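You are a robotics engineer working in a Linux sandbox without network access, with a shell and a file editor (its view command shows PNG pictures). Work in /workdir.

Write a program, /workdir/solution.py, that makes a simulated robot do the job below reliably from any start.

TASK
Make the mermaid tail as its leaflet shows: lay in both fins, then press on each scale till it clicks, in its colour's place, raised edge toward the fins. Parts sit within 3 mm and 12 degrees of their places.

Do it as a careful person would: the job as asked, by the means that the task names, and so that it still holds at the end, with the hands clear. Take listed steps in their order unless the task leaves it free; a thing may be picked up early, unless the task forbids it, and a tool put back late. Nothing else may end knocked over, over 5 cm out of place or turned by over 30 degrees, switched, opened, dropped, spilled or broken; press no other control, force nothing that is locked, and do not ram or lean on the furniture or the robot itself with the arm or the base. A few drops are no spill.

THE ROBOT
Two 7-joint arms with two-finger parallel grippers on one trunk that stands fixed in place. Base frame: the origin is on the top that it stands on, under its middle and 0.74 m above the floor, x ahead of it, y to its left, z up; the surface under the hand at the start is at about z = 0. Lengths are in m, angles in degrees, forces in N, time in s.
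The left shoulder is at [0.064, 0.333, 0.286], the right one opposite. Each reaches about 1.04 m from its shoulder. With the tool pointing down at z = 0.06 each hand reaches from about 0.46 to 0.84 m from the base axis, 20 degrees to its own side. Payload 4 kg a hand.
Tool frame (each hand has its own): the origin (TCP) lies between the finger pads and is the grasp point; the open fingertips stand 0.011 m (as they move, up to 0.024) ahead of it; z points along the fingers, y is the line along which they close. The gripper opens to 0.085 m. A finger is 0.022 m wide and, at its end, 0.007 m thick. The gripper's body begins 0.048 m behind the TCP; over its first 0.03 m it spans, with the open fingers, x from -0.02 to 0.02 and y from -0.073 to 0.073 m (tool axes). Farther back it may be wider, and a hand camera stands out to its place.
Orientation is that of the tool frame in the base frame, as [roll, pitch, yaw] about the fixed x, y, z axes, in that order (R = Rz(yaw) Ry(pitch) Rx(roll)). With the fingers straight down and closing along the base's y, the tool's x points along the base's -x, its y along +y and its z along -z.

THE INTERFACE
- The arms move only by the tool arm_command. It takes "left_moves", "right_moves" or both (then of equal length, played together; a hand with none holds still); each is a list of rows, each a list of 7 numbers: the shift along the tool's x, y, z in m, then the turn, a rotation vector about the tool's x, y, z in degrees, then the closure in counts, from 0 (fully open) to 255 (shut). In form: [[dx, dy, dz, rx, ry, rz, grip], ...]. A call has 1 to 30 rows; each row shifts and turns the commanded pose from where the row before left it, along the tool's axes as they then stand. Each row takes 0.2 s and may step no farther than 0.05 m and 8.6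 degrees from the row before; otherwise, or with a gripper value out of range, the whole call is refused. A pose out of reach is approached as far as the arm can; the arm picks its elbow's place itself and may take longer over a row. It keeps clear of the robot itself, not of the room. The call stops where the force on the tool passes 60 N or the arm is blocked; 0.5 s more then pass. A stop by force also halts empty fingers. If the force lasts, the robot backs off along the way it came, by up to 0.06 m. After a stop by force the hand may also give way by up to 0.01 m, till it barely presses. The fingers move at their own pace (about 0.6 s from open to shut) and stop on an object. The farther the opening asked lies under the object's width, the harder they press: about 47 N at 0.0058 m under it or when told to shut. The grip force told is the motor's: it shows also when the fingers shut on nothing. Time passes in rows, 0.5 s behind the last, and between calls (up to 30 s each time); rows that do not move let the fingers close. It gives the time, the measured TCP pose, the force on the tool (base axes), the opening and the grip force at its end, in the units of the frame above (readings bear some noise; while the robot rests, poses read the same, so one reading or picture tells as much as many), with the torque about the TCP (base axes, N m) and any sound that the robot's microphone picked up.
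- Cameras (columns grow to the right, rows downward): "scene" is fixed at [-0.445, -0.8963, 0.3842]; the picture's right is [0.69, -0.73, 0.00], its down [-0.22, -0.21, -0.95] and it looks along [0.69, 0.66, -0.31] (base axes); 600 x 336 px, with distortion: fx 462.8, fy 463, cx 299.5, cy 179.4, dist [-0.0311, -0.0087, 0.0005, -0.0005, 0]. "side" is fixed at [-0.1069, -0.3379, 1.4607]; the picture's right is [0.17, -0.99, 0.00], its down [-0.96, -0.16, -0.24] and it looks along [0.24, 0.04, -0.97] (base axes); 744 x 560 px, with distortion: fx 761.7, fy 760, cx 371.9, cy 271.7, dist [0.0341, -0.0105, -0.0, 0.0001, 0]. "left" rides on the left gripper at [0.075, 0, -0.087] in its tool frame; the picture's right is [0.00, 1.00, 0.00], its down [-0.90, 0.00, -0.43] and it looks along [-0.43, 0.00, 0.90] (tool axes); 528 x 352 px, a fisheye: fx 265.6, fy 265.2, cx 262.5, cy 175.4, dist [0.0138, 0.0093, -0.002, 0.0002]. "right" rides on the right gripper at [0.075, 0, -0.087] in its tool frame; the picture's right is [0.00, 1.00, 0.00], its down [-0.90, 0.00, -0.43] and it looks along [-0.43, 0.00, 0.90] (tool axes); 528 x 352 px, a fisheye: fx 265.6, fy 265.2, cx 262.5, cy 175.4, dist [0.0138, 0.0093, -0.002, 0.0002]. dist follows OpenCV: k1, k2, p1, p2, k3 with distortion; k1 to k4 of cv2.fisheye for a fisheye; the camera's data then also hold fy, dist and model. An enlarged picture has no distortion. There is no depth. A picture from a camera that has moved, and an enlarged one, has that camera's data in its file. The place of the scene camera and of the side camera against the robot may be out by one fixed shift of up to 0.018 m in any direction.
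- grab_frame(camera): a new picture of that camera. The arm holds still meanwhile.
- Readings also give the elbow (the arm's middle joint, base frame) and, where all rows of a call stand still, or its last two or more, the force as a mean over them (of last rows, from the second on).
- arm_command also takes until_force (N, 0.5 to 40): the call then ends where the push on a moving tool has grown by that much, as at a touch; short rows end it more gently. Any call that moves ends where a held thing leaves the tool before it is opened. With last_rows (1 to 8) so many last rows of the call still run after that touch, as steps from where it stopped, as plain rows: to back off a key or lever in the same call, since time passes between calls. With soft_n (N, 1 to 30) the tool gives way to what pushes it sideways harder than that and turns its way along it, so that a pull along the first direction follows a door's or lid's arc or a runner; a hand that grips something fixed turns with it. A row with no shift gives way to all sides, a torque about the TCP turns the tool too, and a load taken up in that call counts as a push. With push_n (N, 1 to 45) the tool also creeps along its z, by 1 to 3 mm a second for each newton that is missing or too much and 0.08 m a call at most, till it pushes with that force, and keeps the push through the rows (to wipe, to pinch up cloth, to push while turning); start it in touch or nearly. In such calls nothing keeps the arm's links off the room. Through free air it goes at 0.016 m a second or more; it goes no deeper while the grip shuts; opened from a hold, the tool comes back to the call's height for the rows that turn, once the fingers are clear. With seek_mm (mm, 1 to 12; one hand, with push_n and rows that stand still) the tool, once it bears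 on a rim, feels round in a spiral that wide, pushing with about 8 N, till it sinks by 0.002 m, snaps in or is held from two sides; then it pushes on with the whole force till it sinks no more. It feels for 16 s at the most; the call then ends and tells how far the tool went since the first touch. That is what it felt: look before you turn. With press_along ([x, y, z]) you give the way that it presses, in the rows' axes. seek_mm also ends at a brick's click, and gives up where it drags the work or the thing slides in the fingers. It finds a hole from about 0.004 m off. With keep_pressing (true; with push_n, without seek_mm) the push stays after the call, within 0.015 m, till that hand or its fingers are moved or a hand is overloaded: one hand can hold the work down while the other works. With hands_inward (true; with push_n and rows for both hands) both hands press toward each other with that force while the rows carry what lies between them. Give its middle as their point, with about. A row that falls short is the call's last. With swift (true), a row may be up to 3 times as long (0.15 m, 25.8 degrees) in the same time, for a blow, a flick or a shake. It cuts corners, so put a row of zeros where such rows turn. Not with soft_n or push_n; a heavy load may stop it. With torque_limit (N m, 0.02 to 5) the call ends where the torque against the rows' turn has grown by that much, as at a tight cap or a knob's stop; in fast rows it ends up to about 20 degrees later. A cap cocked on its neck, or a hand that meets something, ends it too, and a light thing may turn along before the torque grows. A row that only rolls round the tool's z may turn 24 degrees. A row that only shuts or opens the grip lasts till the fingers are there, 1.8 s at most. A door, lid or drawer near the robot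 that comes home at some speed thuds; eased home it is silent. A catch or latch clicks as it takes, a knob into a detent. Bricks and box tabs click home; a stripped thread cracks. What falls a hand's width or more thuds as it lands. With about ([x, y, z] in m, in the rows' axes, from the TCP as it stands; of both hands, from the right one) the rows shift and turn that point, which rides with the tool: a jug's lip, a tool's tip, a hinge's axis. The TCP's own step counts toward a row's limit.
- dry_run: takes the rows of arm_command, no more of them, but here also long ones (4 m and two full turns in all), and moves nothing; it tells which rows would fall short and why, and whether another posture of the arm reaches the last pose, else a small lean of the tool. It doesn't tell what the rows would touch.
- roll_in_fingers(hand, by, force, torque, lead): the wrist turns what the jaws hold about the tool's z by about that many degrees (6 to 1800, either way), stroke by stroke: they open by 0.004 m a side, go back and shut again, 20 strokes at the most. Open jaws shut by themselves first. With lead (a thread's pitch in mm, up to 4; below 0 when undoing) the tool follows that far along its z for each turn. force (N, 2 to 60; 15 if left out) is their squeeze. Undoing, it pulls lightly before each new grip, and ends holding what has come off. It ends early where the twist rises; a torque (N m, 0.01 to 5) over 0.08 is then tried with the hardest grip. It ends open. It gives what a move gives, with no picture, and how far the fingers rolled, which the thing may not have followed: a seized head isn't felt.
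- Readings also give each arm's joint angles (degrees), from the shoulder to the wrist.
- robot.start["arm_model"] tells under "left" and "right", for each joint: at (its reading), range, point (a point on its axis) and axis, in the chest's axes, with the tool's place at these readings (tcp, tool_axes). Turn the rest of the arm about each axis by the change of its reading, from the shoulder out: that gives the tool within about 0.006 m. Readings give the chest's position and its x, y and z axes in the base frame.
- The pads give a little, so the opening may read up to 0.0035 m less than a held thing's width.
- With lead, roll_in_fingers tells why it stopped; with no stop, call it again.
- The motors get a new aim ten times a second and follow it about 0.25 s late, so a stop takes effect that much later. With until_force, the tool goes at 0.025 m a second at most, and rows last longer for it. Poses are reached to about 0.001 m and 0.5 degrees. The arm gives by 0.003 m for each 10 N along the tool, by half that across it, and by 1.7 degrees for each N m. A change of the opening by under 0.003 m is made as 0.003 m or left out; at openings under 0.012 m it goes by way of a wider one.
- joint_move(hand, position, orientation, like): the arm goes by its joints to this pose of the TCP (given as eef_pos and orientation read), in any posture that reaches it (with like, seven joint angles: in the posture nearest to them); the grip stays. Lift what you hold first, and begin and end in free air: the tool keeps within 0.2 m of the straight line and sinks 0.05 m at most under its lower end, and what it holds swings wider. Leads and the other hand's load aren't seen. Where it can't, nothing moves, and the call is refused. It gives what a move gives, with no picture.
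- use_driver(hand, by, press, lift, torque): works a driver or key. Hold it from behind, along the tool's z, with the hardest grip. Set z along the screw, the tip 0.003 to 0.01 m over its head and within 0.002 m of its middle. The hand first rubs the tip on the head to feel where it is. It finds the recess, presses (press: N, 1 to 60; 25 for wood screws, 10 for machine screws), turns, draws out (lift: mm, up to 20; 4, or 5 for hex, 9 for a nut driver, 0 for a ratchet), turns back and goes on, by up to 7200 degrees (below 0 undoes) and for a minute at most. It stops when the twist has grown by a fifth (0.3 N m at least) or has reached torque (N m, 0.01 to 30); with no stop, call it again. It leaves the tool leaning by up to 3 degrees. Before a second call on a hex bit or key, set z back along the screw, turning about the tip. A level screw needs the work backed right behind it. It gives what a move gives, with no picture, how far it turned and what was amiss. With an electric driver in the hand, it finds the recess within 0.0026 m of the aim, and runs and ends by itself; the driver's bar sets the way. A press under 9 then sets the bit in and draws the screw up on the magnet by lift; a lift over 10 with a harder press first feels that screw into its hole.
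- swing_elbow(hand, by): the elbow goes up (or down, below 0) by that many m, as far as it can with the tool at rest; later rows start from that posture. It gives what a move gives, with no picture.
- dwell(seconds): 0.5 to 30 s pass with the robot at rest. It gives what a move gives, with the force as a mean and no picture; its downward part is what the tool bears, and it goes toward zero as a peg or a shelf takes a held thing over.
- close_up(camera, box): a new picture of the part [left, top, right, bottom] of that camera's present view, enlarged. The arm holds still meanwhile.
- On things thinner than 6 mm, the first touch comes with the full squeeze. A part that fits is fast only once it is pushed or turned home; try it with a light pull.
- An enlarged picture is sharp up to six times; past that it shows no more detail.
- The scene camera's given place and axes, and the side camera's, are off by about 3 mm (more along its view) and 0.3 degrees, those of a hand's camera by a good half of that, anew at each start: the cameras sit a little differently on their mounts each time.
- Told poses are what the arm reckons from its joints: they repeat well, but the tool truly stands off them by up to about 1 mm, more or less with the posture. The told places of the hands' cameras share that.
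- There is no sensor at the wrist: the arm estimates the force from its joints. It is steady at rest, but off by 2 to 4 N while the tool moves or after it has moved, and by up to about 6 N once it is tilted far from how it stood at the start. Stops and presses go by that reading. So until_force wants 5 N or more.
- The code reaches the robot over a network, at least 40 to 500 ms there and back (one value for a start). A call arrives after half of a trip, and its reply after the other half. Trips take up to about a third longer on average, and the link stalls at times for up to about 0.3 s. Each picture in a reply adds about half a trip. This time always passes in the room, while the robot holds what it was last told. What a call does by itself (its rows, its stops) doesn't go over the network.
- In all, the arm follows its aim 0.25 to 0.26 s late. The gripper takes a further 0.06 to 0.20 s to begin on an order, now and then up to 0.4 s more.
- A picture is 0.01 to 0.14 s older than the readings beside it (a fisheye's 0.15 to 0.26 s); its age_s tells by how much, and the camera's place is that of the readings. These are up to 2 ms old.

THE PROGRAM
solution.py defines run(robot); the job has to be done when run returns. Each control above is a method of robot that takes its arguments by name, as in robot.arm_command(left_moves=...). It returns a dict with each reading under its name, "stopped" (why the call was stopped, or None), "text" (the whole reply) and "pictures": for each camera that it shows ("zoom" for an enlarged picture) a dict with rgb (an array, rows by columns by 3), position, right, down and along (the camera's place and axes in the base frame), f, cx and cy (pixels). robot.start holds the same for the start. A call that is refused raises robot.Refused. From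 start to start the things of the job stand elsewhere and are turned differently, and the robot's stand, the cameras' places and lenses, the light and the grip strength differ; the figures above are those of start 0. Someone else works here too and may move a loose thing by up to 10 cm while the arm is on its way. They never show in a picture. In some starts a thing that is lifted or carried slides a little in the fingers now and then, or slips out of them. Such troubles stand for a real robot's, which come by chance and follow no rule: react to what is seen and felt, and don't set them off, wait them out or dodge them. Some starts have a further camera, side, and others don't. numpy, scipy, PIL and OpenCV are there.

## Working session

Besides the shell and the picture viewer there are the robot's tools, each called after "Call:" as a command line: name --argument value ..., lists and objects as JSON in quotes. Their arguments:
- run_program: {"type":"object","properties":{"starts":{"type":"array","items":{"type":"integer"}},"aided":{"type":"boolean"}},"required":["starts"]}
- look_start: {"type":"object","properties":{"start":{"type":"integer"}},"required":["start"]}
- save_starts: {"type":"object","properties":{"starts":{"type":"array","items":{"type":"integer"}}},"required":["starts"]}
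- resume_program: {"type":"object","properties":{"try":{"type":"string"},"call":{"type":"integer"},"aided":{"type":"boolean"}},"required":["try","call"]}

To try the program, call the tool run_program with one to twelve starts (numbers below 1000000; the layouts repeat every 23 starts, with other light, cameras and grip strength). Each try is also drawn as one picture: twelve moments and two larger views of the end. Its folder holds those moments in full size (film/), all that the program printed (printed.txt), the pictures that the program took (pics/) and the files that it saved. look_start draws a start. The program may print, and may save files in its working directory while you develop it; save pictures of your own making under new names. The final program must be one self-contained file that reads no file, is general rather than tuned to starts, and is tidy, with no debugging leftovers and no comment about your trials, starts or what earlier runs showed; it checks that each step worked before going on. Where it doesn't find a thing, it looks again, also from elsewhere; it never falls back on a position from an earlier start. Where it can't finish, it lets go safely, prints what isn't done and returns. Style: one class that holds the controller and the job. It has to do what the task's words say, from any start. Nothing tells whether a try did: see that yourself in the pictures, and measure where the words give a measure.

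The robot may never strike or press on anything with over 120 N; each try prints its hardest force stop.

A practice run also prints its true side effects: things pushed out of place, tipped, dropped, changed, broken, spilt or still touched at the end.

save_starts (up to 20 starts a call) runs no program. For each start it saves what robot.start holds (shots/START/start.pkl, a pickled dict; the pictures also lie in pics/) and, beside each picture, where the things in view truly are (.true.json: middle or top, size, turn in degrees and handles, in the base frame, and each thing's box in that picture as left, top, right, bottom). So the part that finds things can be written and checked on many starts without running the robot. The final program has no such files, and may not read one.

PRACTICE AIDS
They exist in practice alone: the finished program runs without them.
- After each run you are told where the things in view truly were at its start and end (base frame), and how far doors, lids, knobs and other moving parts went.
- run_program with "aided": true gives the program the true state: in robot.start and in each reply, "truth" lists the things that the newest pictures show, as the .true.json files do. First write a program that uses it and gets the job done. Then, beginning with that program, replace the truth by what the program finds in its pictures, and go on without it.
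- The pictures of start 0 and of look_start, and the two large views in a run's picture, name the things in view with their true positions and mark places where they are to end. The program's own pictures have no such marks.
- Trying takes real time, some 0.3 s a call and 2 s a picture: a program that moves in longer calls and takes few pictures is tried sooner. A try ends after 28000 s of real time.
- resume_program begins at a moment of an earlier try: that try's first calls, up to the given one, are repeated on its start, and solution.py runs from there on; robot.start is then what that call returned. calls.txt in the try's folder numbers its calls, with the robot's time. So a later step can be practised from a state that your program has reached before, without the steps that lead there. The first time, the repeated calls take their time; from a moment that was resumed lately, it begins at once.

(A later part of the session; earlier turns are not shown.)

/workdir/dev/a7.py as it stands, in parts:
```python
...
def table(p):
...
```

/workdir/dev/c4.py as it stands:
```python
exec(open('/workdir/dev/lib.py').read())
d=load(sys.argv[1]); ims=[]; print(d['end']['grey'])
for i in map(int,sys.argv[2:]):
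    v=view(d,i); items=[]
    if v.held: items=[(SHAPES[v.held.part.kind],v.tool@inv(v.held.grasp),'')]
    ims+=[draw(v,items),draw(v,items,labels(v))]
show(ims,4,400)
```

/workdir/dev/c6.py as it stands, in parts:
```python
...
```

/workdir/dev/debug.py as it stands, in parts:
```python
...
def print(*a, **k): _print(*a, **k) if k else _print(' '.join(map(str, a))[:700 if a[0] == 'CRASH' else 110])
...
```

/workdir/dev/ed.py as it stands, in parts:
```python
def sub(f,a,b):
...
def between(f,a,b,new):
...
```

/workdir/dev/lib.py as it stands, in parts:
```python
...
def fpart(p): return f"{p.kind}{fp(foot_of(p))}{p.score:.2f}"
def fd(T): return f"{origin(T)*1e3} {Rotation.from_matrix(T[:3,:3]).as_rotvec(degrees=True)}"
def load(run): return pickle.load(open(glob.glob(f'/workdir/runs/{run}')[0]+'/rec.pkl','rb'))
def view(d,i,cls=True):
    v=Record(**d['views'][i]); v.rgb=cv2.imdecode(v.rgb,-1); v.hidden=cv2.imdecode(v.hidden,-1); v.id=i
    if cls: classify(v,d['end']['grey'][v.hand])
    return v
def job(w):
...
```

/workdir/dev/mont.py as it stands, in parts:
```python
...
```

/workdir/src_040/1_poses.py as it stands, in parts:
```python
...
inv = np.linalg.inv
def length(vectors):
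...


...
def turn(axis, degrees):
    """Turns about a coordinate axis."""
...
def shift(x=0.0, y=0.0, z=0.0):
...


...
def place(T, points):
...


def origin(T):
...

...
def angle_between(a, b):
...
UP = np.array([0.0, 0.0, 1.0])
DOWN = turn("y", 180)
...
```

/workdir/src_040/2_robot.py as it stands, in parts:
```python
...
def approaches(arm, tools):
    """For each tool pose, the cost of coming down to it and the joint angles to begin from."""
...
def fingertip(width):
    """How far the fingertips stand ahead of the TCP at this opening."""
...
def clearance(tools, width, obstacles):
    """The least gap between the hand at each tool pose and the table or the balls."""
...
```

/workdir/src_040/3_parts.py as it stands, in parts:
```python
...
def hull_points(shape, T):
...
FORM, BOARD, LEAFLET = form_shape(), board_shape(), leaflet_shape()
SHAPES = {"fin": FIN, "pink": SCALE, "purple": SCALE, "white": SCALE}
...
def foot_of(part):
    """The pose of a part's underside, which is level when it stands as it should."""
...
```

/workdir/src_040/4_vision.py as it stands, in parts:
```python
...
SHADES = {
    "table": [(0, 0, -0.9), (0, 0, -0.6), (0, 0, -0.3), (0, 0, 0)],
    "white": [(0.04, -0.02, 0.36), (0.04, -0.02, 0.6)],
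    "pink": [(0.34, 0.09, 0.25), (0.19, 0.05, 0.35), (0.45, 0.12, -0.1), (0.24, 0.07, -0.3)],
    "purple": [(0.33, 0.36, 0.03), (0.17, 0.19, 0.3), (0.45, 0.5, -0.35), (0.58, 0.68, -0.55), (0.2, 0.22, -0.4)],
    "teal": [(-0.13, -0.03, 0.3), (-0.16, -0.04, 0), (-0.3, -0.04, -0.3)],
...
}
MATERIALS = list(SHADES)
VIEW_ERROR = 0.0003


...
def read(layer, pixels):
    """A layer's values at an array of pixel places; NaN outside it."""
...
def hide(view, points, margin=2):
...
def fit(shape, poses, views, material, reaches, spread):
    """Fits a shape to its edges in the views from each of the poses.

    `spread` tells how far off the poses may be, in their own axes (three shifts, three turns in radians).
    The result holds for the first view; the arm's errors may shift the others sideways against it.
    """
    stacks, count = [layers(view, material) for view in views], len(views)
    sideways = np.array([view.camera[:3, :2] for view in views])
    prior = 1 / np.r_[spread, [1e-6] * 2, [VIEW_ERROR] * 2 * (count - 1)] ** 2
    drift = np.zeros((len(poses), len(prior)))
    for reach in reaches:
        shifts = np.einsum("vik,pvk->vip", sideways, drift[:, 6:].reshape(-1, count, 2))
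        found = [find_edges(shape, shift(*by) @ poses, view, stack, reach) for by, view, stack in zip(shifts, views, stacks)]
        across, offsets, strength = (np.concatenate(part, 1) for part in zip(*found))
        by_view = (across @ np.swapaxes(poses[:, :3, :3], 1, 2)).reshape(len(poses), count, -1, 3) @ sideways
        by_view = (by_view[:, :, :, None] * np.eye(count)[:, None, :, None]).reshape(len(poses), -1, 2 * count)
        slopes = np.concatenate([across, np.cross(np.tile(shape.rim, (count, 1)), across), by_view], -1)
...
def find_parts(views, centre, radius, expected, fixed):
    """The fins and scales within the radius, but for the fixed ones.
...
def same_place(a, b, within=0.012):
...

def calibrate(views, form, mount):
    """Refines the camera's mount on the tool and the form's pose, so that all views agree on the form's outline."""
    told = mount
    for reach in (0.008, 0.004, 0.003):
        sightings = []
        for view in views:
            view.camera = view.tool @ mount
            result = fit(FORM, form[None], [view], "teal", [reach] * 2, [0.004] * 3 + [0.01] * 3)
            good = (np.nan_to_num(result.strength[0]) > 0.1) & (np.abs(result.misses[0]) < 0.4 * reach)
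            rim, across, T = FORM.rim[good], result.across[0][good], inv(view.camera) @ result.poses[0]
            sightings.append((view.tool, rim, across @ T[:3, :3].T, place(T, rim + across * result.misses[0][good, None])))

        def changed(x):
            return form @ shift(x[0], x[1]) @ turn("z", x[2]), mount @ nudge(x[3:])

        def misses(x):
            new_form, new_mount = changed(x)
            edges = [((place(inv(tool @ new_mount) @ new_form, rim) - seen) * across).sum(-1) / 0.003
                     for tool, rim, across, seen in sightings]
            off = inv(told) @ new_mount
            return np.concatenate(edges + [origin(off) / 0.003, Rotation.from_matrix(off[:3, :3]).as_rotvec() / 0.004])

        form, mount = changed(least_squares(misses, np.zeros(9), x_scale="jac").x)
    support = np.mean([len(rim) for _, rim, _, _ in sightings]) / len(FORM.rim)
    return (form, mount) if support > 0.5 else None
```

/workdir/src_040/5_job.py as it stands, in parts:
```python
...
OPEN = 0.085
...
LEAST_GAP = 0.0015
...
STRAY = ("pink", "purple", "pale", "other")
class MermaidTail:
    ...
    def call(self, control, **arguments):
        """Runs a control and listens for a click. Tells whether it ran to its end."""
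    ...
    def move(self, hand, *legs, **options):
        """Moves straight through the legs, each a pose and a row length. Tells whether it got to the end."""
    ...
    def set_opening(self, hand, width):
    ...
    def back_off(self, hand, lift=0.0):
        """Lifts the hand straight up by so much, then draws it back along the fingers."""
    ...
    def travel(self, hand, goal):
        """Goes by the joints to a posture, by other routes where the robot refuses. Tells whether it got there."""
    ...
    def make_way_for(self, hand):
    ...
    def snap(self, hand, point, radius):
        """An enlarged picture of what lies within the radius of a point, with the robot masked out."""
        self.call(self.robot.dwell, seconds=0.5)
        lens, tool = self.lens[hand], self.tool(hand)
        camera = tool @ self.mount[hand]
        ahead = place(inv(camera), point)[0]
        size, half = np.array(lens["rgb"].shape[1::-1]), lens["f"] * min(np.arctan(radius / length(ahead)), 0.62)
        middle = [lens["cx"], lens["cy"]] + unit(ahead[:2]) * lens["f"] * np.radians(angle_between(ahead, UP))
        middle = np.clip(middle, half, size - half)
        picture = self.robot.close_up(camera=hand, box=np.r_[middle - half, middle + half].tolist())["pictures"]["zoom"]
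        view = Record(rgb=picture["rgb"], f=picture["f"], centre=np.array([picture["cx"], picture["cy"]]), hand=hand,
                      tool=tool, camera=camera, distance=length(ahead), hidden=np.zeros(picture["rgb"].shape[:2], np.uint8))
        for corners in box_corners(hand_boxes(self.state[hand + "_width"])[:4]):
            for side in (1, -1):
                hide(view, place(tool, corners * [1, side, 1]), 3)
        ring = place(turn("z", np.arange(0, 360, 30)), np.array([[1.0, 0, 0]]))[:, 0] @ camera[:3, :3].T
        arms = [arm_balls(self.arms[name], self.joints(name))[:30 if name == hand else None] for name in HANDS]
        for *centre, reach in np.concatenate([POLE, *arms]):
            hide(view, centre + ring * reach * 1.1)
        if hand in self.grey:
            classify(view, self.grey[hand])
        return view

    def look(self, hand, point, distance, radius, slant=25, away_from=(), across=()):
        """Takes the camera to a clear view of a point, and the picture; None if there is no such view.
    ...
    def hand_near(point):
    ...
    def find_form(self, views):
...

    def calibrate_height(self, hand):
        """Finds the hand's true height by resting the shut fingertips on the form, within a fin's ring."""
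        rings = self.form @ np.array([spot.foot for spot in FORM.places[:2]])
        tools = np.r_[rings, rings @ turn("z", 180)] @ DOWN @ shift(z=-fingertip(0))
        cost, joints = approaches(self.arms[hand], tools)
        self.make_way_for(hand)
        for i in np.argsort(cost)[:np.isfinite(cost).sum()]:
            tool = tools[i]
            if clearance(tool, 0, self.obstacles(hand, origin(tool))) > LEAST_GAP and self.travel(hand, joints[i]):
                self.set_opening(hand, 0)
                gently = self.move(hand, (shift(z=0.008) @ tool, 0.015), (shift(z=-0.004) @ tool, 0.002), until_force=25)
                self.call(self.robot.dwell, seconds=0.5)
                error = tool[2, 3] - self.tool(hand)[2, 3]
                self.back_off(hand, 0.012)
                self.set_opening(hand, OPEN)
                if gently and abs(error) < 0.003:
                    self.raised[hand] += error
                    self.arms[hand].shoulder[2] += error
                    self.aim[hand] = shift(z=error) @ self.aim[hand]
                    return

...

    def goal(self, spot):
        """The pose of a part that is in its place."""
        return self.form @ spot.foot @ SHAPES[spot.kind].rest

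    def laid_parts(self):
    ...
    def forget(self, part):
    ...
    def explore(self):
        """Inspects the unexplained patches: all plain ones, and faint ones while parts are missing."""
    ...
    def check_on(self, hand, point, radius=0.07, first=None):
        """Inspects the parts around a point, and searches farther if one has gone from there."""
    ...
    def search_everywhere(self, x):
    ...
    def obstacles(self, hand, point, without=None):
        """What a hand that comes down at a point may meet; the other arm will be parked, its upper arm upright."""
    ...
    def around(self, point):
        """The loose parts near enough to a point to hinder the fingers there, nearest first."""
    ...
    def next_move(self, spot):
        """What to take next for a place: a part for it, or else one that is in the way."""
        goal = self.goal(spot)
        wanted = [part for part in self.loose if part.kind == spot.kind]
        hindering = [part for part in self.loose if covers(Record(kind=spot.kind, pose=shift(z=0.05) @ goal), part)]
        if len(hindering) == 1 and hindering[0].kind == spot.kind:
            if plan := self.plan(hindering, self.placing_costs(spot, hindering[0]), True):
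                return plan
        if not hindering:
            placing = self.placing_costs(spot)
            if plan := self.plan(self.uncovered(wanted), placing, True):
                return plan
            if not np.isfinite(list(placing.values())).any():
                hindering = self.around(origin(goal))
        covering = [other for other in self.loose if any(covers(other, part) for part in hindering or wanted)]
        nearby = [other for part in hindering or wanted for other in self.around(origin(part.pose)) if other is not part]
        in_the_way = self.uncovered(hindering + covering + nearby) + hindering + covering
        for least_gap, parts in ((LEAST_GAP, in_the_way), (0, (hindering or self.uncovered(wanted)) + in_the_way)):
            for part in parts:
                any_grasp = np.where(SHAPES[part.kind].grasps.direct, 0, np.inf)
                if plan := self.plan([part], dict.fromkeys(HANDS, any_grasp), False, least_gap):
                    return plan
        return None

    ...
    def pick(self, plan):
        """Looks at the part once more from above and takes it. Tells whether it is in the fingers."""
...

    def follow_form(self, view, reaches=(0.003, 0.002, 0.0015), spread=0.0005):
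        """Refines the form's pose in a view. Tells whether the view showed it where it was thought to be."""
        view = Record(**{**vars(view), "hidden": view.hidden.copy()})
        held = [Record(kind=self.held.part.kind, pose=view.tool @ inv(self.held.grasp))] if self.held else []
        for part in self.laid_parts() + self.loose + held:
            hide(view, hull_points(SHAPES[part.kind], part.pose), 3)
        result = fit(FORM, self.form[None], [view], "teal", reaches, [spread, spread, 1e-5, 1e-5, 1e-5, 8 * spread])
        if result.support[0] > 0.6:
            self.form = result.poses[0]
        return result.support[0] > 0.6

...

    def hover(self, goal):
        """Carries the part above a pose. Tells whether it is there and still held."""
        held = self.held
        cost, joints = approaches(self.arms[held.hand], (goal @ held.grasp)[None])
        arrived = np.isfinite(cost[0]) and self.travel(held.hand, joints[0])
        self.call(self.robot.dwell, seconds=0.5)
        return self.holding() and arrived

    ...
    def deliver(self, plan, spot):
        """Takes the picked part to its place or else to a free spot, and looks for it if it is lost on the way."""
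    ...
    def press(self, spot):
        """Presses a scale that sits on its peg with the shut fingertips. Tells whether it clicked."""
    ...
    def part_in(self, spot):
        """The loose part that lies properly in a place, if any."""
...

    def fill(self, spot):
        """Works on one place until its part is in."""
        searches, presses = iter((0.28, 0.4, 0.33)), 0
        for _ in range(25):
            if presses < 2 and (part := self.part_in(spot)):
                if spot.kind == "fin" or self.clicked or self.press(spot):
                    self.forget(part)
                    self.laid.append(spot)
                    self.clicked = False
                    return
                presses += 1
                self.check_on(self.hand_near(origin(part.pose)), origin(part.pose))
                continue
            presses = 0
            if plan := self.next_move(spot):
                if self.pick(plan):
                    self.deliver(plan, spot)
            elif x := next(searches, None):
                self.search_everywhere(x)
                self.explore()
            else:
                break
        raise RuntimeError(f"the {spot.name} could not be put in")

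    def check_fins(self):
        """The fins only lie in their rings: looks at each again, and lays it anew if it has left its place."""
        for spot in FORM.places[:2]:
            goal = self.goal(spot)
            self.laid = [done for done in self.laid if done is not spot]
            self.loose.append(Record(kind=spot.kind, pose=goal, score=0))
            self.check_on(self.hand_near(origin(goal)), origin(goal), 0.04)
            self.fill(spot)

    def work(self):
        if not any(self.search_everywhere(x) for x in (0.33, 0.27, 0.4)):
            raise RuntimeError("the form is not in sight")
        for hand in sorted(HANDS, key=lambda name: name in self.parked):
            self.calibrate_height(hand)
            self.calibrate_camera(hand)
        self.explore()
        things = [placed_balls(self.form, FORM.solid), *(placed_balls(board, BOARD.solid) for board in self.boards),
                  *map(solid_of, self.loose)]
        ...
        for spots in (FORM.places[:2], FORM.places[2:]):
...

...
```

```bash
cd /workdir; python3 dev/c4.py 040_start2084 20 21 84 85 186 187; sed -n 151,247p src/4_vision.py
```

```text
{'left': array([-0.16,  0.12,  4.98], dtype=float32), 'right': array([0.01, 0.03, 4.79], dtype=float32)}
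def judge(kind, poses, views, reaches, spread=(0.02,) * 3 + (0.6,) * 3):
    """Fits a kind of part from each pose. Gives the poses and their scores, best first, without doubles."""
    shape = SHAPES[kind]
    result = fit(shape, poses, views, COLOURS[kind], reaches, spread)
    poses = result.poses
    colour = shows(views, COLOURS[kind], place(poses, inner_points(shape)))
    facing = np.abs(unit(place(inv(poses), np.array([origin(view.camera) for view in views])))[..., 2])
    in_sight = (result.seen > 0.25) & ((np.isfinite(colour).mean(2) * facing.T).mean(0) > 0.15)
    scores = result.support * np.minimum(mean_seen(colour, (0, 2)) / 0.8, 1) * np.minimum(0.4 + result.seen, 1)
    scores *= in_sight & (hull_points(shape, poses)[..., 2].min(-1) > -0.004)
    marks = place(poses, shape.rim[::10])
    kept = []
    for i in np.argsort(-scores):
        if not kept or length(marks[kept] - marks[i]).max(-1).min() > 0.004:
            kept.append(i)
    return poses[kept], scores[kept]


def guesses(kind, views, centre, radius, tipped):
    """Poses from which to search for a kind of part, tipped by so much, wherever its colour shows within the radius."""
    blur, least = {0: (3.5, 0.7), 38: (2, 0.6), 75: (1.5, 0.5)}[tipped]
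    x, y = np.meshgrid(*[np.arange(-radius - 0.02, radius + 0.02, 0.002)] * 2)
    grid = np.stack([x, y, 0 * x], -1) + centre + 0.008 * (tipped > 45) * UP
    cover = cv2.GaussianBlur(mean_seen(shows(views, COLOURS[kind], grid), 0), (0, 0), blur)
    cover[np.hypot(x, y) > radius] = 0
    seeds = []
    while cover.max() > least and len(seeds) < 25:
        seeds.append(grid.reshape(-1, 3)[cover.argmax()])
        cover[length(grid - seeds[-1]) < (0.016 if kind == "fin" else 0.011)] = 0
    if kind == "fin":
        rests = shift(z=-0.012)[None]
    else:
        rests = tilt(tipped, np.arange(0, 360, 72)) if tipped else turn("y", -14)[None]
    seed, yaw, rest = every(range(len(seeds)), np.arange(0, 360, 36), range(len(rests)))
    return shift(*np.array(seeds)[seed].T) @ turn("z", yaw) @ rests[rest] if seeds else np.zeros((0, 4, 4))


def hole_contrast(T, views):
    """How much darker than the ring around it the hole in a scale's hub looks, if it lay at this pose."""
    foot, circle = T @ inv(SCALE.rest), turn("z", np.arange(0, 360, 45))[:, :3, 0]
    centres = foot @ shift(*every(*[np.linspace(-0.002, 0.002, 7)] * 2))
    contrasts = []
    for view in views:
        if angle_between(origin(view.camera) - origin(foot), -foot[:3, 2]) < 65:
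            hole, ring = (read(view.contrast[..., 0], project(view, place(centres, circle * r))) for r in (0.001, 0.004))
            contrasts.append(np.nan_to_num(1 - hole.mean(1) / (ring.min(1) + 0.01)).max())
    return np.mean(contrasts or 0)


def right_way_up(T, views):
    """A scale's outline is the same from both sides; its hub tells them apart."""
    upright, inverted = sorted([T, T @ turn("x", 180)], key=lambda option: -option[2, 2])
    sunk = (upright @ inv(SCALE.rest))[2, 3] < -0.003
    return inverted if sunk or hole_contrast(inverted, views) > 0.17 else upright


def find_parts(views, centre, radius, expected, fixed):
    """The fins and scales within the radius, but for the fixed ones.

    The clearest is taken first and hidden, so that it does not count against what lies under it.
    """
    views = [Record(**{**vars(view), "hidden": view.hidden.copy()}) for view in views]
    parts = []
    for tipped, least in ((0, 0.8), (38, 0.68), (75, 0.75)):
        hopes = {}
        for kind in SHAPES:
            poses = guesses(kind, views, centre, radius, tipped)
            if len(poses):
                poses = judge(kind, poses, views, [0.009, 0.007, 0.005])[0]
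            poses = np.array([*poses[:20 + len(poses) // 5], *(part.pose for part in expected if part.kind == kind)])
            if len(poses):
                hopes[kind] = judge(kind, poses, views, [0.005, 0.004, 0.003, 0.002])[0][:25]
        while hopes:
            judged = {kind: judge(kind, poses, views, [0.002]) for kind, poses in hopes.items()}
            kind = max(judged, key=lambda name: judged[name][1][0])
            T, score = (values[0] for values in judge(kind, judged[kind][0][:1], views, [0.002, 0.0015]))
            if score < least:
                break
            parts.append(Record(kind=kind, pose=T if kind == "fin" else right_way_up(T, views), score=score))
            for view in views:
                hide(view, hull_points(SHAPES[kind], T))
            hopes = {kind: poses[scores > 0.3] for kind, (poses, scores) in judged.items() if scores[0] > 0.3}
        for view in views:
            for part in fixed:
                hide(view, hull_points(SHAPES[part.kind], part.pose))
    parts = [part for part in parts if part.pose[2, 3] < 0.065 and (part.kind != "fin" or part.pose[2, 2] > 0.2)]
    return [part for n, part in enumerate(parts) if not any(same_place(part, other) for other in fixed + parts[:n])]


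def same_place(a, b, within=0.012):
    return a.kind == b.kind and length(origin(a.pose) - origin(b.pose)) < within


CELL = 0.004
CELLS = np.stack(np.meshgrid(np.arange(0, 0.85, CELL), np.arange(-1, 1, CELL), [0.013], indexing="ij"), -1)[:, :, 0]
```

View /workdir/dev/m.png

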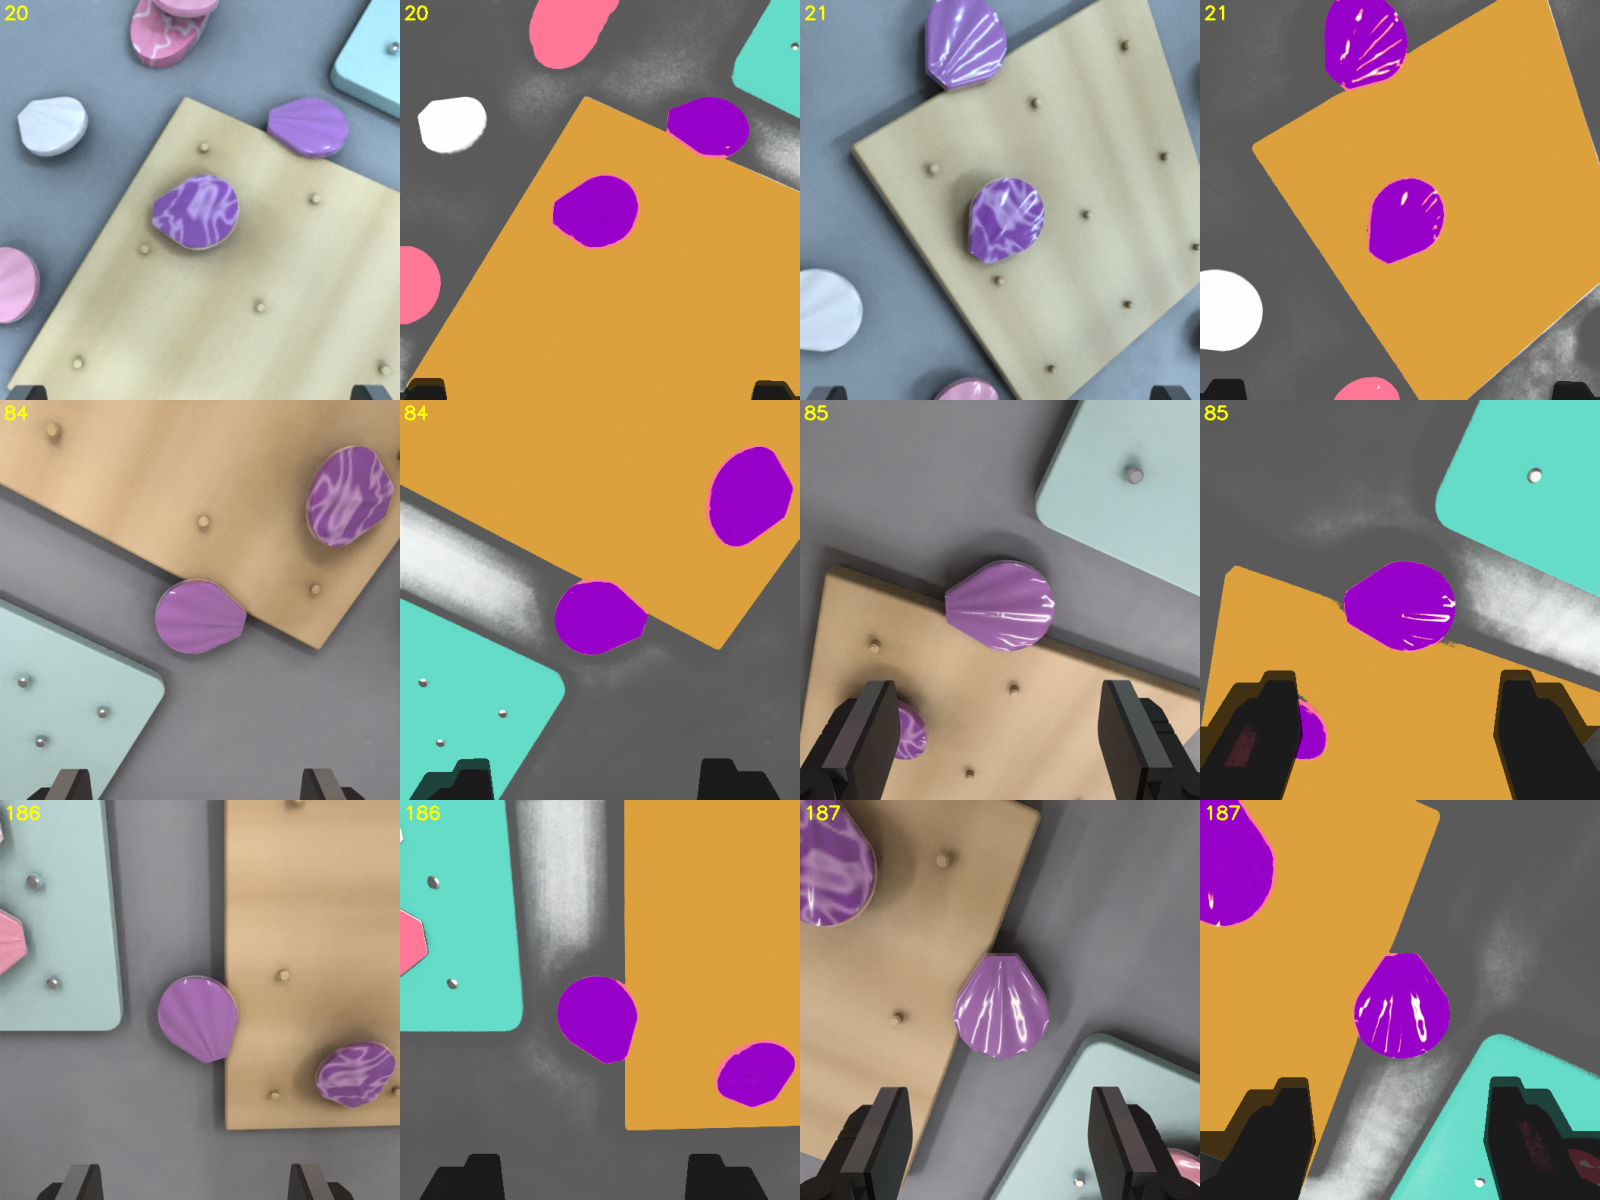

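```bash
cd /workdir; cat dev/c7.py; cat > dev/d5.py <<'E'
exec(open('/workdir/dev/lib.py').read())
d=load('040_start2084')
for k in (1,2,4,5,6,7):
    s=d['stock'][k]; vs=[view(d,i) for i in s['ids']]
    for ve in (0.0003,0.0006,0.001):
        VIEW_ERROR=ve
        print(k,ve,[fpart(p) for p in find_parts(vs,s['centre'],s['radius'],[],[])])
E
python3 dev/d5.py; python3 dev/c6.py 040_start2084 left 16; python3 dev/c6.py 031_start2084 left 16; grep calibrated runs/031_start2084/log.txt
```

```text
exec(open('/workdir/dev/lib.py').read())
ims=[]
for a in sys.argv[1:]:
    r,k=a.split(':'); d=load(r)
    s=d['stock'][int(k)]; j=job(s['world']); vs=[view(d,i) for i in s['ids']]; old=list(j.loose)
    j.take_stock(vs,s['centre'],s['radius']); new=[p for p in j.loose if not any(p is o for o in old)]
    print(*map(fpart,new))
    ims+=[draw(v,new+[(BOARD,b,'') for b in j.boards]) for v in vs]
show(ims,4,400)
1 0.0003 ['fin[480.1 257.8 3.0 y-82.9 t2.9]0.84']
1 0.0006 ['fin[479.7 257.8 2.4 y-82.9 t2.8]0.85']
1 0.001 ['fin[479.4 258.0 1.9 y-82.9 t2.2]0.87']
2 0.0003 []
2 0.0006 ['purple[387.0 394.8 12.3 y-156.9 t3.0]0.76']
2 0.001 ['purple[387.4 394.2 11.0 y-157.0 t2.8]0.83']
4 0.0003 ['pink[464.1 486.7 1.3 y-126.0 t0.3]0.94']
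4 0.0006 ['pink[464.4 487.0 1.9 y-126.2 t0.5]0.99']
4 0.001 ['pink[464.6 487.2 2.6 y-126.2 t0.6]0.99']
5 0.0003 ['purple[357.5 308.0 4.6 y-159.4 t18.7]0.78']
5 0.0006 ['purple[356.9 308.2 3.7 y-159.4 t18.2]0.89']
5 0.001 ['purple[356.4 308.6 2.4 y-159.4 t17.6]0.92']
6 0.0003 ['white[166.8 412.2 2.2 y-6.3 t1.0]0.90']
6 0.0006 ['white[166.7 411.7 1.2 y-6.6 t0.6]0.98']
6 0.001 ['white[166.5 411.3 0.3 y-6.6 t0.2]0.99']
7 0.0003 ['pink[246.8 584.9 2.0 y-29.5 t0.7]0.92']
7 0.0006 ['pink[246.6 584.7 2.3 y-28.9 t0.6]0.99']
7 0.001 ['pink[246.6 584.6 2.5 y-28.9 t0.6]1.00']
0 [328.2 103.4 424.8 y0.7 t175.0] level [257.8 103.7 0.0 y-90.7 t0.0] 0.98 0.92 free [257.8 103.3 -0.3 y-90.8 t0.7] 0.98
1 [329.1 323.8 425.1 y0.2 t174.9] level [258.8 103.8 0.0 y-90.7 t0.0] 0.96 0.49 free [258.9 104.4 2.0 y-90.7 t0.2] 1.00
12 [257.1 243.2 292.5 y0.3 t149.8] level [256.8 102.9 0.0 y-90.7 t0.0] 0.97 1.00 free [256.9 102.8 -0.3 y-90.8 t0.5] 0.98
13 [261.3 -3.5 231.6 y-89.6 t154.8] level [259.7 105.2 0.0 y-90.8 t0.0] 0.90 0.85 free [259.7 105.0 -0.6 y-90.6 t0.8] 0.99
14 [461.0 101.1 253.8 y-142.9 t138.9] level [256.6 102.1 0.0 y-90.7 t0.0] 0.96 0.89 free [256.8 102.0 0.3 y-90.8 t0.3] 0.98
15 [98.2 102.7 198.1 y66.2 t137.4] level [259.9 104.4 0.0 y-90.9 t0.0] 0.97 0.90 free [260.4 104.2 -0.7 y-90.8 t0.3] 0.98
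0 [330.3 102.4 425.8 y0.1 t174.9] level [258.9 103.1 0.0 y-91.1 t0.0] 0.94 0.92 free [259.0 102.7 1.0 y-91.2 t0.7] 0.98
1 [330.0 323.0 425.7 y0.1 t174.7] level [259.1 103.1 0.0 y-91.2 t0.0] 0.86 0.49 free [258.9 103.7 3.2 y-91.2 t0.2] 1.00
12 [325.4 224.3 294.4 y27.6 t152.3] level [259.4 102.3 0.0 y-91.1 t0.0] 0.95 0.99 free [259.4 102.3 0.2 y-91.2 t0.3] 0.96
13 [260.5 -3.7 232.9 y-57.2 t157.5] level [259.1 102.6 0.0 y-91.1 t0.0] 0.97 0.82 free [259.2 102.6 -1.1 y-91.0 t0.5] 0.99
14 [188.4 223.9 294.0 y29.9 t149.9] level [258.0 102.8 0.0 y-91.2 t0.0] 0.98 0.96 free [257.9 102.8 0.2 y-91.2 t0.3] 0.98
15 [396.7 25.1 200.9 y-65.9 t139.4] level [257.9 102.3 0.0 y-91.0 t0.0] 0.95 0.84 free [257.5 102.4 -0.8 y-91.1 t0.4] 0.97
   84  calibrated [258.6 102.5 0.0 y-91.1 t0.0] ['[ 0.1 -3.1  3.9] [-0.1  0.2 -0. ]', '[ 1.9 -1.3  1.7] [-0.1 -0.2  0.1]'] views to 16
```

```bash
cd /workdir; cat > dev/d6.py <<'E'
exec(open('/workdir/dev/lib.py').read())
import os
VES=(0.0003,0.0005,0.0008)
res={v:[] for v in VES}
for run in sys.argv[1:]:
    d=load(run); loc={v:[] for v in VES}
    for s in d['stock'][:22]:
        vs=[view(d,i) for i in s['ids']]; j=job(s['world'])
        for v in vs: hide(v, place(j.leaflet, LEAFLET.hull), 3)
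        for ve in VES:
            VIEW_ERROR=ve
            for p in find_parts(vs,s['centre'],s['radius'],[],j.laid_parts()):
                f=foot_of(p); t=angle_between(f[:3,2],UP); z=f[2,3]*1e3; z-=12*(z>6.5)
                loc[ve].append((p.score,z if t<6 else np.nan,t if t<6 else np.nan))
    for ve in VES:
        a=np.array(loc[ve]); res[ve]+=loc[ve]
        print(run,ve,len(a),f'score {a[:,0].mean():.3f} low {(a[:,0]<0.85).sum()} z mean {np.nanmean(a[:,1]):.2f} rms {np.sqrt(np.nanmean(a[:,1]**2)):.2f} >3: {(np.abs(a[:,1])>3).sum()} tilt {np.nanmean(a[:,2]):.2f}',flush=True)
E
(OMP_NUM_THREADS=1 python3 dev/d6.py 040_start2084 040_start4602 040_start4605 040_start4619 > /tmp/a.txt 2>&1 &) ; OMP_NUM_THREADS=1 python3 dev/d6.py 040_start1853 040_start4603 040_start4609 040_start4621 > /tmp/b.txt 2>&1; sleep 20; cat /tmp/a.txt /tmp/b.txt
```

```text
040_start2084 0.0003 27 score 0.923 low 5 z mean 0.92 rms 1.34 >3: 1 tilt 1.44
040_start2084 0.0005 29 score 0.930 low 4 z mean 0.86 rms 1.33 >3: 0 tilt 1.42
040_start2084 0.0008 29 score 0.957 low 2 z mean 0.79 rms 1.44 >3: 1 tilt 1.43
040_start4602 0.0003 29 score 0.970 low 0 z mean 0.70 rms 0.98 >3: 0 tilt 0.93
040_start4602 0.0005 29 score 0.979 low 0 z mean 0.80 rms 1.24 >3: 0 tilt 0.89
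040_start4602 0.0008 29 score 0.985 low 0 z mean 0.90 rms 1.63 >3: 0 tilt 0.87
040_start4605 0.0003 28 score 0.976 low 1 z mean 0.53 rms 1.09 >3: 0 tilt 1.16
040_start4605 0.0005 28 score 0.980 low 1 z mean 0.62 rms 1.27 >3: 0 tilt 1.14
040_start4605 0.0008 28 score 0.983 low 0 z mean 0.71 rms 1.51 >3: 0 tilt 1.12
040_start4619 0.0003 31 score 0.955 low 0 z mean 0.53 rms 0.94 >3: 0 tilt 0.82
040_start4619 0.0005 31 score 0.968 low 0 z mean 0.66 rms 1.14 >3: 0 tilt 0.66
040_start4619 0.0008 31 score 0.974 low 0 z mean 0.79 rms 1.45 >3: 0 tilt 0.61
040_start1853 0.0003 28 score 0.956 low 1 z mean 0.47 rms 1.15 >3: 0 tilt 1.29
040_start1853 0.0005 28 score 0.966 low 0 z mean 0.58 rms 1.41 >3: 0 tilt 1.20
040_start1853 0.0008 28 score 0.977 low 0 z mean 0.68 rms 1.81 >3: 1 tilt 1.12
040_start4603 0.0003 26 score 0.965 low 0 z mean 0.42 rms 1.16 >3: 0 tilt 0.88
040_start4603 0.0005 26 score 0.977 low 0 z mean 0.56 rms 1.43 >3: 0 tilt 0.77
040_start4603 0.0008 26 score 0.985 low 0 z mean 0.72 rms 1.82 >3: 1 tilt 0.67
040_start4609 0.0003 34 score 0.976 low 0 z mean 0.84 rms 1.01 >3: 0 tilt 0.76
040_start4609 0.0005 34 score 0.979 low 0 z mean 0.96 rms 1.16 >3: 0 tilt 0.71
040_start4609 0.0008 34 score 0.981 low 0 z mean 1.10 rms 1.32 >3: 0 tilt 0.71
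040_start4621 0.0003 26 score 0.966 low 1 z mean 0.70 rms 1.22 >3: 0 tilt 0.66
040_start4621 0.0005 26 score 0.981 low 0 z mean 0.88 rms 1.36 >3: 1 tilt 0.58
040_start4621 0.0008 26 score 0.986 low 0 z mean 1.09 rms 1.58 >3: 2 tilt 0.53
```

```bash
cd /workdir; cat dev/ed.py; cat make.sh; cat > dev/e50.py <<'E'
from ed import *
# vision
sub(4,'VIEW_ERROR = 0.0003\n','')
sub(4,'''    The result holds for the first view; the arm's errors may shift the others sideways against it.
''','''    The result holds for the first view; the arm's errors may shift the others sideways against it, by their slack.
''')
sub(4,'''    prior = 1 / np.r_[spread, [1e-6] * 2, [VIEW_ERROR] * 2 * (count - 1)] ** 2''',
'''    prior = 1 / np.r_[spread, np.repeat([1e-6] + [view.slack for view in views[1:]], 2)] ** 2''')
sub(4,'''    for tipped, least in ((0, 0.8), (38, 0.68), (75, 0.75)):
        hopes = {}
''','''    for tipped, least, slack in ((0, 0.8, SLACK), (38, 0.68, SLACK), (75, 0.75, SLACK), (0, 0.8, 3 * SLACK)):
        views[-1].slack, hopes = slack, {}
''')
sub(4,'MATERIALS = list(SHADES)\n','MATERIALS = list(SHADES)\nSLACK = 0.0004  # how far the arm\'s errors commonly shift one view against another\n')
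sub(4,'''    told = mount
    for reach in (0.008, 0.004, 0.003):
        sightings = []
''','''    told = mount
    for reach in (0.008, 0.004, 0.003):
        sightings, supports = [], []
''')
sub(4,'''            sightings.append((view.tool, rim''','''            supports.append(result.support[0])
            sightings.append((view.tool, rim''')
sub(4,'''    support = np.mean([len(rim) for _, rim, _, _ in sightings]) / len(FORM.rim)
    return (form, mount) if support > 0.5 else None''','''    return (form, mount) if min(supports) > 0.65 else None''')
# job
sub(5,'''                      tool=tool, camera=camera, distance=length(ahead), hidden=np.zeros(picture["rgb"].shape[:2], np.uint8))''',
'''                      tool=tool, camera=camera, distance=length(ahead), slack=SLACK,
                      hidden=np.zeros(picture["rgb"].shape[:2], np.uint8))''')
between(5,'    def calibrate_height','    def goal(self','''    def follow_form(self, view, roughly=False):
        """Refines the form's pose in a view. Tells whether the view showed it where it was thought to be."""
        reaches, spread = ([0.008, 0.005, 0.003, 0.003], 0.005) if roughly else ([0.003, 0.002, 0.0015], 0.0005)
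        view = Record(**{**vars(view), "hidden": view.hidden.copy()})
        held = [Record(kind=self.held.part.kind, pose=view.tool @ inv(self.held.grasp))] if self.held else []
        for part in self.laid_parts() + self.loose + held:
            hide(view, hull_points(SHAPES[part.kind], part.pose), 3)
        result = fit(FORM, self.form[None], [view], "teal", reaches, [spread, spread, 1e-5, 1e-5, 1e-5, 8 * spread])
        if result.support[0] > 0.6:
            self.form = result.poses[0]
        return result.support[0] > 0.6

    def refind_form(self, hand):
        """Finds the form anew in a picture of all of it, from above or else from aside."""
        for slant in (0, 12, 25):
            view = self.look(hand, origin(self.form), 0.42, 1, slant)
            if view and self.find_form([view]):
                self.follow_form(view, roughly=True)
                break
        self.loose = [part for part in self.loose if not any(same_place(part, laid) for laid in self.laid_parts())]

    def calibrate_height(self, hand):
        """Finds the hand's true height by resting the shut fingertips within a fin's ring. Tells whether it did."""
        rings = self.form @ np.array([spot.foot for spot in FORM.places[:2]])
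        tools = np.r_[rings, rings @ turn("z", 180)] @ DOWN @ shift(z=-fingertip(0))
        cost, joints = approaches(self.arms[hand], tools)
        self.make_way_for(hand)
        for i in np.argsort(cost)[:np.isfinite(cost).sum()]:
            tool = tools[i]
            if clearance(tool, 0, self.obstacles(hand, origin(tool))) > LEAST_GAP and self.travel(hand, joints[i]):
                self.set_opening(hand, 0)
                gently = self.move(hand, (shift(z=0.008) @ tool, 0.015), (shift(z=-0.004) @ tool, 0.002), until_force=25)
                self.call(self.robot.dwell, seconds=0.5)
                error = tool[2, 3] - self.tool(hand)[2, 3]
                self.back_off(hand, 0.012)
                self.set_opening(hand, OPEN)
                if not self.follow_form(self.snap(hand, origin(tool), 1), roughly=True):
                    break
                if gently and abs(error) < 0.003:
                    self.raised[hand] += error
                    self.arms[hand].shoulder[2] += error
                    self.aim[hand] = shift(z=error) @ self.aim[hand]
                    return True
        return False

    def calibrate_camera(self, hand):
        """Finds the hand camera's true mount from four views of the form. Tells whether they agreed."""
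        views = []
        for distance in (0.33, 0.26, 0.33, 0.26):
            view = self.look(hand, origin(self.form), distance, 0.2, away_from=[origin(v.camera) for v in views],
                             across=[v.camera[:3, 0] for v in views[-1:]])
            views += [view] if view else []
        if result := len(views) > 1 and calibrate(views, self.form, self.mount[hand]):
            self.form, self.mount[hand] = result
        return bool(result)

    def calibrate_hand(self, hand):
        """Calibrates a hand against the form, which is looked for again where a step does not find it in its place."""
        for step in (self.calibrate_height, self.calibrate_camera):
            for _ in range(3):
                if step(hand):
                    break
                self.refind_form(hand)

''')
s=open('/workdir/src/5_job.py').read()
a=s.index('    def follow_form(self, view, reaches'); b=s.index('    def hover(')
open('/workdir/src/5_job.py','w').write(s[:a]+s[b:])
sub(5,'''            if not np.isfinite(list(placing.values())).any():
                hindering = self.around(origin(goal))
''','''            if not np.isfinite(list(placing.values())).any():
                wanted, hindering = [], self.around(origin(goal))
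''')
between(5,'    def fill(self','    def check_fins','''    def work_on(self, spot):
        """Works on one place with what is known of the table. Tells whether its part is in."""
        presses = 0
        for _ in range(10):
            if presses < 2 and (part := self.part_in(spot)):
                if spot.kind == "fin" or self.clicked or self.press(spot):
                    self.forget(part)
                    self.laid.append(spot)
                    self.clicked = False
                    return True
                presses += 1
                hand = self.hand_near(origin(part.pose))
                self.refind_form(hand)
                self.check_on(hand, origin(part.pose))
                continue
            presses, sheen = 0, self.stray == STRAY.index("pale") + 1
            if plan := self.next_move(spot):
                if self.pick(plan):
                    self.deliver(plan, spot)
            elif sheen.any():  # a pale patch in which no part was found may be no obstacle at all
                self.stray[sheen] = 0
            else:
                break
        return False

    def fill(self, spot):
        """Gets a place filled, with a fresh look at the whole table whenever the work is stuck."""
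        searches = [0.33, 0.4, 0.28]
        while not self.work_on(spot):
            if not searches:
                raise RuntimeError(f"the {spot.name} could not be put in")
            self.search_everywhere(searches.pop())
            self.explore()

''')
sub(5,'''            self.calibrate_height(hand)
            self.calibrate_camera(hand)
''','''            self.calibrate_hand(hand)
''')
E
cd dev && python3 e50.py; cd ..; diff src_040/5_job.py src/5_job.py | head -20; sed -i "s/v=Record(\*\*d\['views'\]\[i\]); /v=Record(slack=SLACK,**d['views'][i]); /" dev/lib.py
cat > dev/d7.py <<'E'
exec(open('/workdir/dev/lib.py').read().replace("def load(","def load("))
src=open('/workdir/src/4_vision.py').read(); a=src.index('def calibrate(')
exec(src[a:].replace("return (form, mount) if min(supports) > 0.65 else None","return form, mount, supports"))
for run in sorted(glob.glob('/workdir/runs/040_*')+glob.glob('/workdir/runs/031_*')):
    d=load(run.split('/')[-1]); w=d['stock'][0]['world']; out=[]
    for ids in ([8,9,10,11],[12,13,14,15]):
        vs=[view(d,i) for i in ids]; m=inv(vs[0].tool)@vs[0].camera
        out.append(np.array(calibrate(vs,w['form'],m)[2]))
    f,_,s=calibrate(vs,shift(0.012,-0.012)@w['form'],m); f2,m2,s2=calibrate(vs,shift(0.0,-0.025)@w['form'],m)
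    print(run[-13:],*out,'| 17mm',np.array(s),f"{length(origin(f)-origin(w['form']))*1e3:.1f}",'| 25mm',np.array(s2),f"{length(origin(f2)-origin(w['form']))*1e3:.1f}",flush=True)
E
python3 dev/d7.py
```

```text
def sub(f,a,b):
    f='/workdir/src/'+{1:'1_poses',2:'2_robot',3:'3_parts',4:'4_vision',5:'5_job'}[f]+'.py' if isinstance(f,int) else f
    s=open(f).read(); assert s.count(a)==1,(f,s.count(a),a); open(f,'w').write(s.replace(a,b))
def between(f,a,b,new):
    f='/workdir/src/'+{1:'1_poses',2:'2_robot',3:'3_parts',4:'4_vision',5:'5_job'}[f]+'.py' if isinstance(f,int) else f
    s=open(f).read(); assert s.count(a)==1,(f,s.count(a),a); i=s.index(a); j=s.index(b,i+1); open(f,'w').write(s[:i]+new+s[j:])
#!/bin/bash
cd /workdir
for f in src/[1-5]*.py; do cat $f; case $f in *5_*) ;; *) echo;; esac; done > solution.py
if [ "$1" != final ]; then cat dev/debug.py >> solution.py; [ -n "$1" ] && echo "LIMIT = $1" >> solution.py; fi
python3 -m py_compile solution.py && wc -l solution.py
154c154,155
<                       tool=tool, camera=camera, distance=length(ahead), hidden=np.zeros(picture["rgb"].shape[:2], np.uint8))
---
>                       tool=tool, camera=camera, distance=length(ahead), slack=SLACK,
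>                       hidden=np.zeros(picture["rgb"].shape[:2], np.uint8))
239a241,261
>     def follow_form(self, view, roughly=False):
>         """Refines the form's pose in a view. Tells whether the view showed it where it was thought to be."""
>         reaches, spread = ([0.008, 0.005, 0.003, 0.003], 0.005) if roughly else ([0.003, 0.002, 0.0015], 0.0005)
>         view = Record(**{**vars(view), "hidden": view.hidden.copy()})
>         held = [Record(kind=self.held.part.kind, pose=view.tool @ inv(self.held.grasp))] if self.held else []
>         for part in self.laid_parts() + self.loose + held:
>             hide(view, hull_points(SHAPES[part.kind], part.pose), 3)
>         result = fit(FORM, self.form[None], [view], "teal", reaches, [spread, spread, 1e-5, 1e-5, 1e-5, 8 * spread])
>         if result.support[0] > 0.6:
>             self.form = result.poses[0]
>         return result.support[0] > 0.6
> 
>     def refind_form(self, hand):
>         """Finds the form anew in a picture of all of it, from above or else from aside."""
031_start2084 [0.97 0.99 0.96 0.96] [0.96 0.99 0.98 0.97] | 17mm [0.96 0.99 0.98 0.97] 0.0 | 25mm [0.97 0.99 0.98 0.97] 0.0
031_start3002 [0.98 1.   0.96 0.96] [0.97 0.98 0.96 0.98] | 17mm [0.97 0.98 0.96 0.98] 0.0 | 25mm [0.95 0.97 0.95 0.98] 0.1
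031_start3005 [0.97 0.97 0.96 0.98] [0.95 0.97 0.96 0.98] | 17mm [0.95 0.97 0.95 0.98] 0.0 | 25mm [0.47 0.49 0.48 0.49] 13.3
031_start3012 [0.97 0.96 0.96 0.98] [0.99 0.96 0.96 0.97] | 17mm [0.99 0.96 0.96 0.97] 0.0 | 25mm [0.98 0.52 0.43 0.48] 5.0
031_start3013 [0.97 0.95 0.95 0.97] [0.99 0.97 0.94 0.98] | 17mm [0.99 0.97 0.94 0.98] 0.0 | 25mm [0.99 0.97 0.94 0.98] 0.0
031_start3024 [0.97 0.96 0.96 0.97] [0.98 0.96 0.95 0.97] | 17mm [0.98 0.96 0.95 0.97] 0.0 | 25mm [0.55 0.61 0.93 0.6 ] 2.6
031_start3028 [0.97 0.97 0.96 0.98] [0.96 0.97 0.96 0.98] | 17mm [0.96 0.97 0.96 0.98] 0.0 | 25mm [0.7  0.96 0.96 0.98] 0.2
031_start3040 [0.97 1.   0.94 0.97] [0.98 0.99 0.99 0.96] | 17mm [0.98 0.99 0.99 0.96] 0.0 | 25mm [0.97 0.99 0.99 0.96] 0.0
031_start3046 [0.96 0.96 0.98 0.96] [0.99 0.98 0.99 0.96] | 17mm [0.98 0.98 0.99 0.96] 0.0 | 25mm [0.99 0.98 0.99 0.96] 0.0
031_start3051 [0.97 0.97 0.96 0.98] [0.99 0.97 0.96 0.98] | 17mm [0.98 0.97 0.97 0.98] 0.0 | 25mm [0.99 0.97 0.83 0.95] 0.2
031_start3058 [0.97 0.96 0.95 0.97] [0.99 0.97 0.95 0.97] | 17mm [0.99 0.97 0.95 0.97] 0.0 | 25mm [0.46 0.44 0.4  0.43] 14.1
031_start3072 [0.97 0.97 0.98 0.97] [0.99 0.99 0.98 0.97] | 17mm [0.99 0.99 0.98 0.97] 0.0 | 25mm [0.97 0.99 0.98 0.97] 0.0
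040_start1853 [0.99 0.97 0.97 0.98] [0.98 0.99 0.98 0.99] | 17mm [0.98 0.99 0.98 0.99] 0.0 | 25mm [0.98 0.79 0.5  0.98] 2.5
040_start2084 [0.98 0.98 0.96 0.98] [0.98 0.99 0.98 0.99] | 17mm [0.98 0.99 0.98 0.99] 0.0 | 25mm [0.98 0.99 0.98 0.99] 0.0
040_start4602 [0.99 0.97 0.98 0.98] [0.98 0.98 0.97 0.99] | 17mm [0.98 0.98 0.97 0.99] 0.0 | 25mm [0.98 0.98 0.98 0.98] 0.1
040_start4603 [0.99 0.97 0.97 0.97] [0.98 0.99 0.97 0.97] | 17mm [0.98 0.99 0.97 0.97] 0.0 | 25mm [0.96 0.4  0.45 0.96] 3.3
040_start4605 [0.94 0.98 0.95 0.97] [0.97 0.94 0.98 0.98] | 17mm [0.97 0.94 0.98 0.98] 0.0 | 25mm [0.53 0.39 0.47 0.49] 8.3
040_start4607 [0.99 0.97 0.98 0.98] [0.98 0.99 0.97 0.96] | 17mm [0.98 0.99 0.97 0.97] 0.0 | 25mm [0.4  0.41 0.46 0.42] 13.5
040_start4609 [0.98 0.96 0.96 0.97] [0.99 0.98 0.99 0.96] | 17mm [0.99 0.98 0.99 0.96] 0.0 | 25mm [0.48 0.5  0.43 0.5 ] 10.5
040_start4616 [0.99 0.97 0.95 0.97] [0.98 0.99 0.99 0.96] | 17mm [0.98 0.99 0.99 0.96] 1.5 | 25mm [0.54 0.67 0.98 0.94] 1.8
040_start4617 [0.95 0.95 0.98 0.94] [0.96 0.97 0.96 0.99] | 17mm [0.96 0.97 0.96 0.99] 0.7 | 25mm [0.44 0.48 0.44 0.49] 11.6
040_start4618 [0.98 0.98 0.97 0.98] [0.98 0.99 1.   0.97] | 17mm [0.98 0.99 1.   0.97] 0.0 | 25mm [0.98 0.99 1.   0.97] 0.0
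040_start4619 [0.99 0.99 0.98 0.96] [0.96 0.99 0.97 0.95] | 17mm [0.96 0.99 0.97 0.95] 0.1 | 25mm [0.93 0.99 0.97 0.97] 0.1
040_start4621 [0.99 0.97 0.97 0.98] [0.97 0.98 0.98 0.96] | 17mm [0.97 0.98 0.98 0.96] 0.0 | 25mm [0.53 0.54 0.94 0.6 ] 1.1
```

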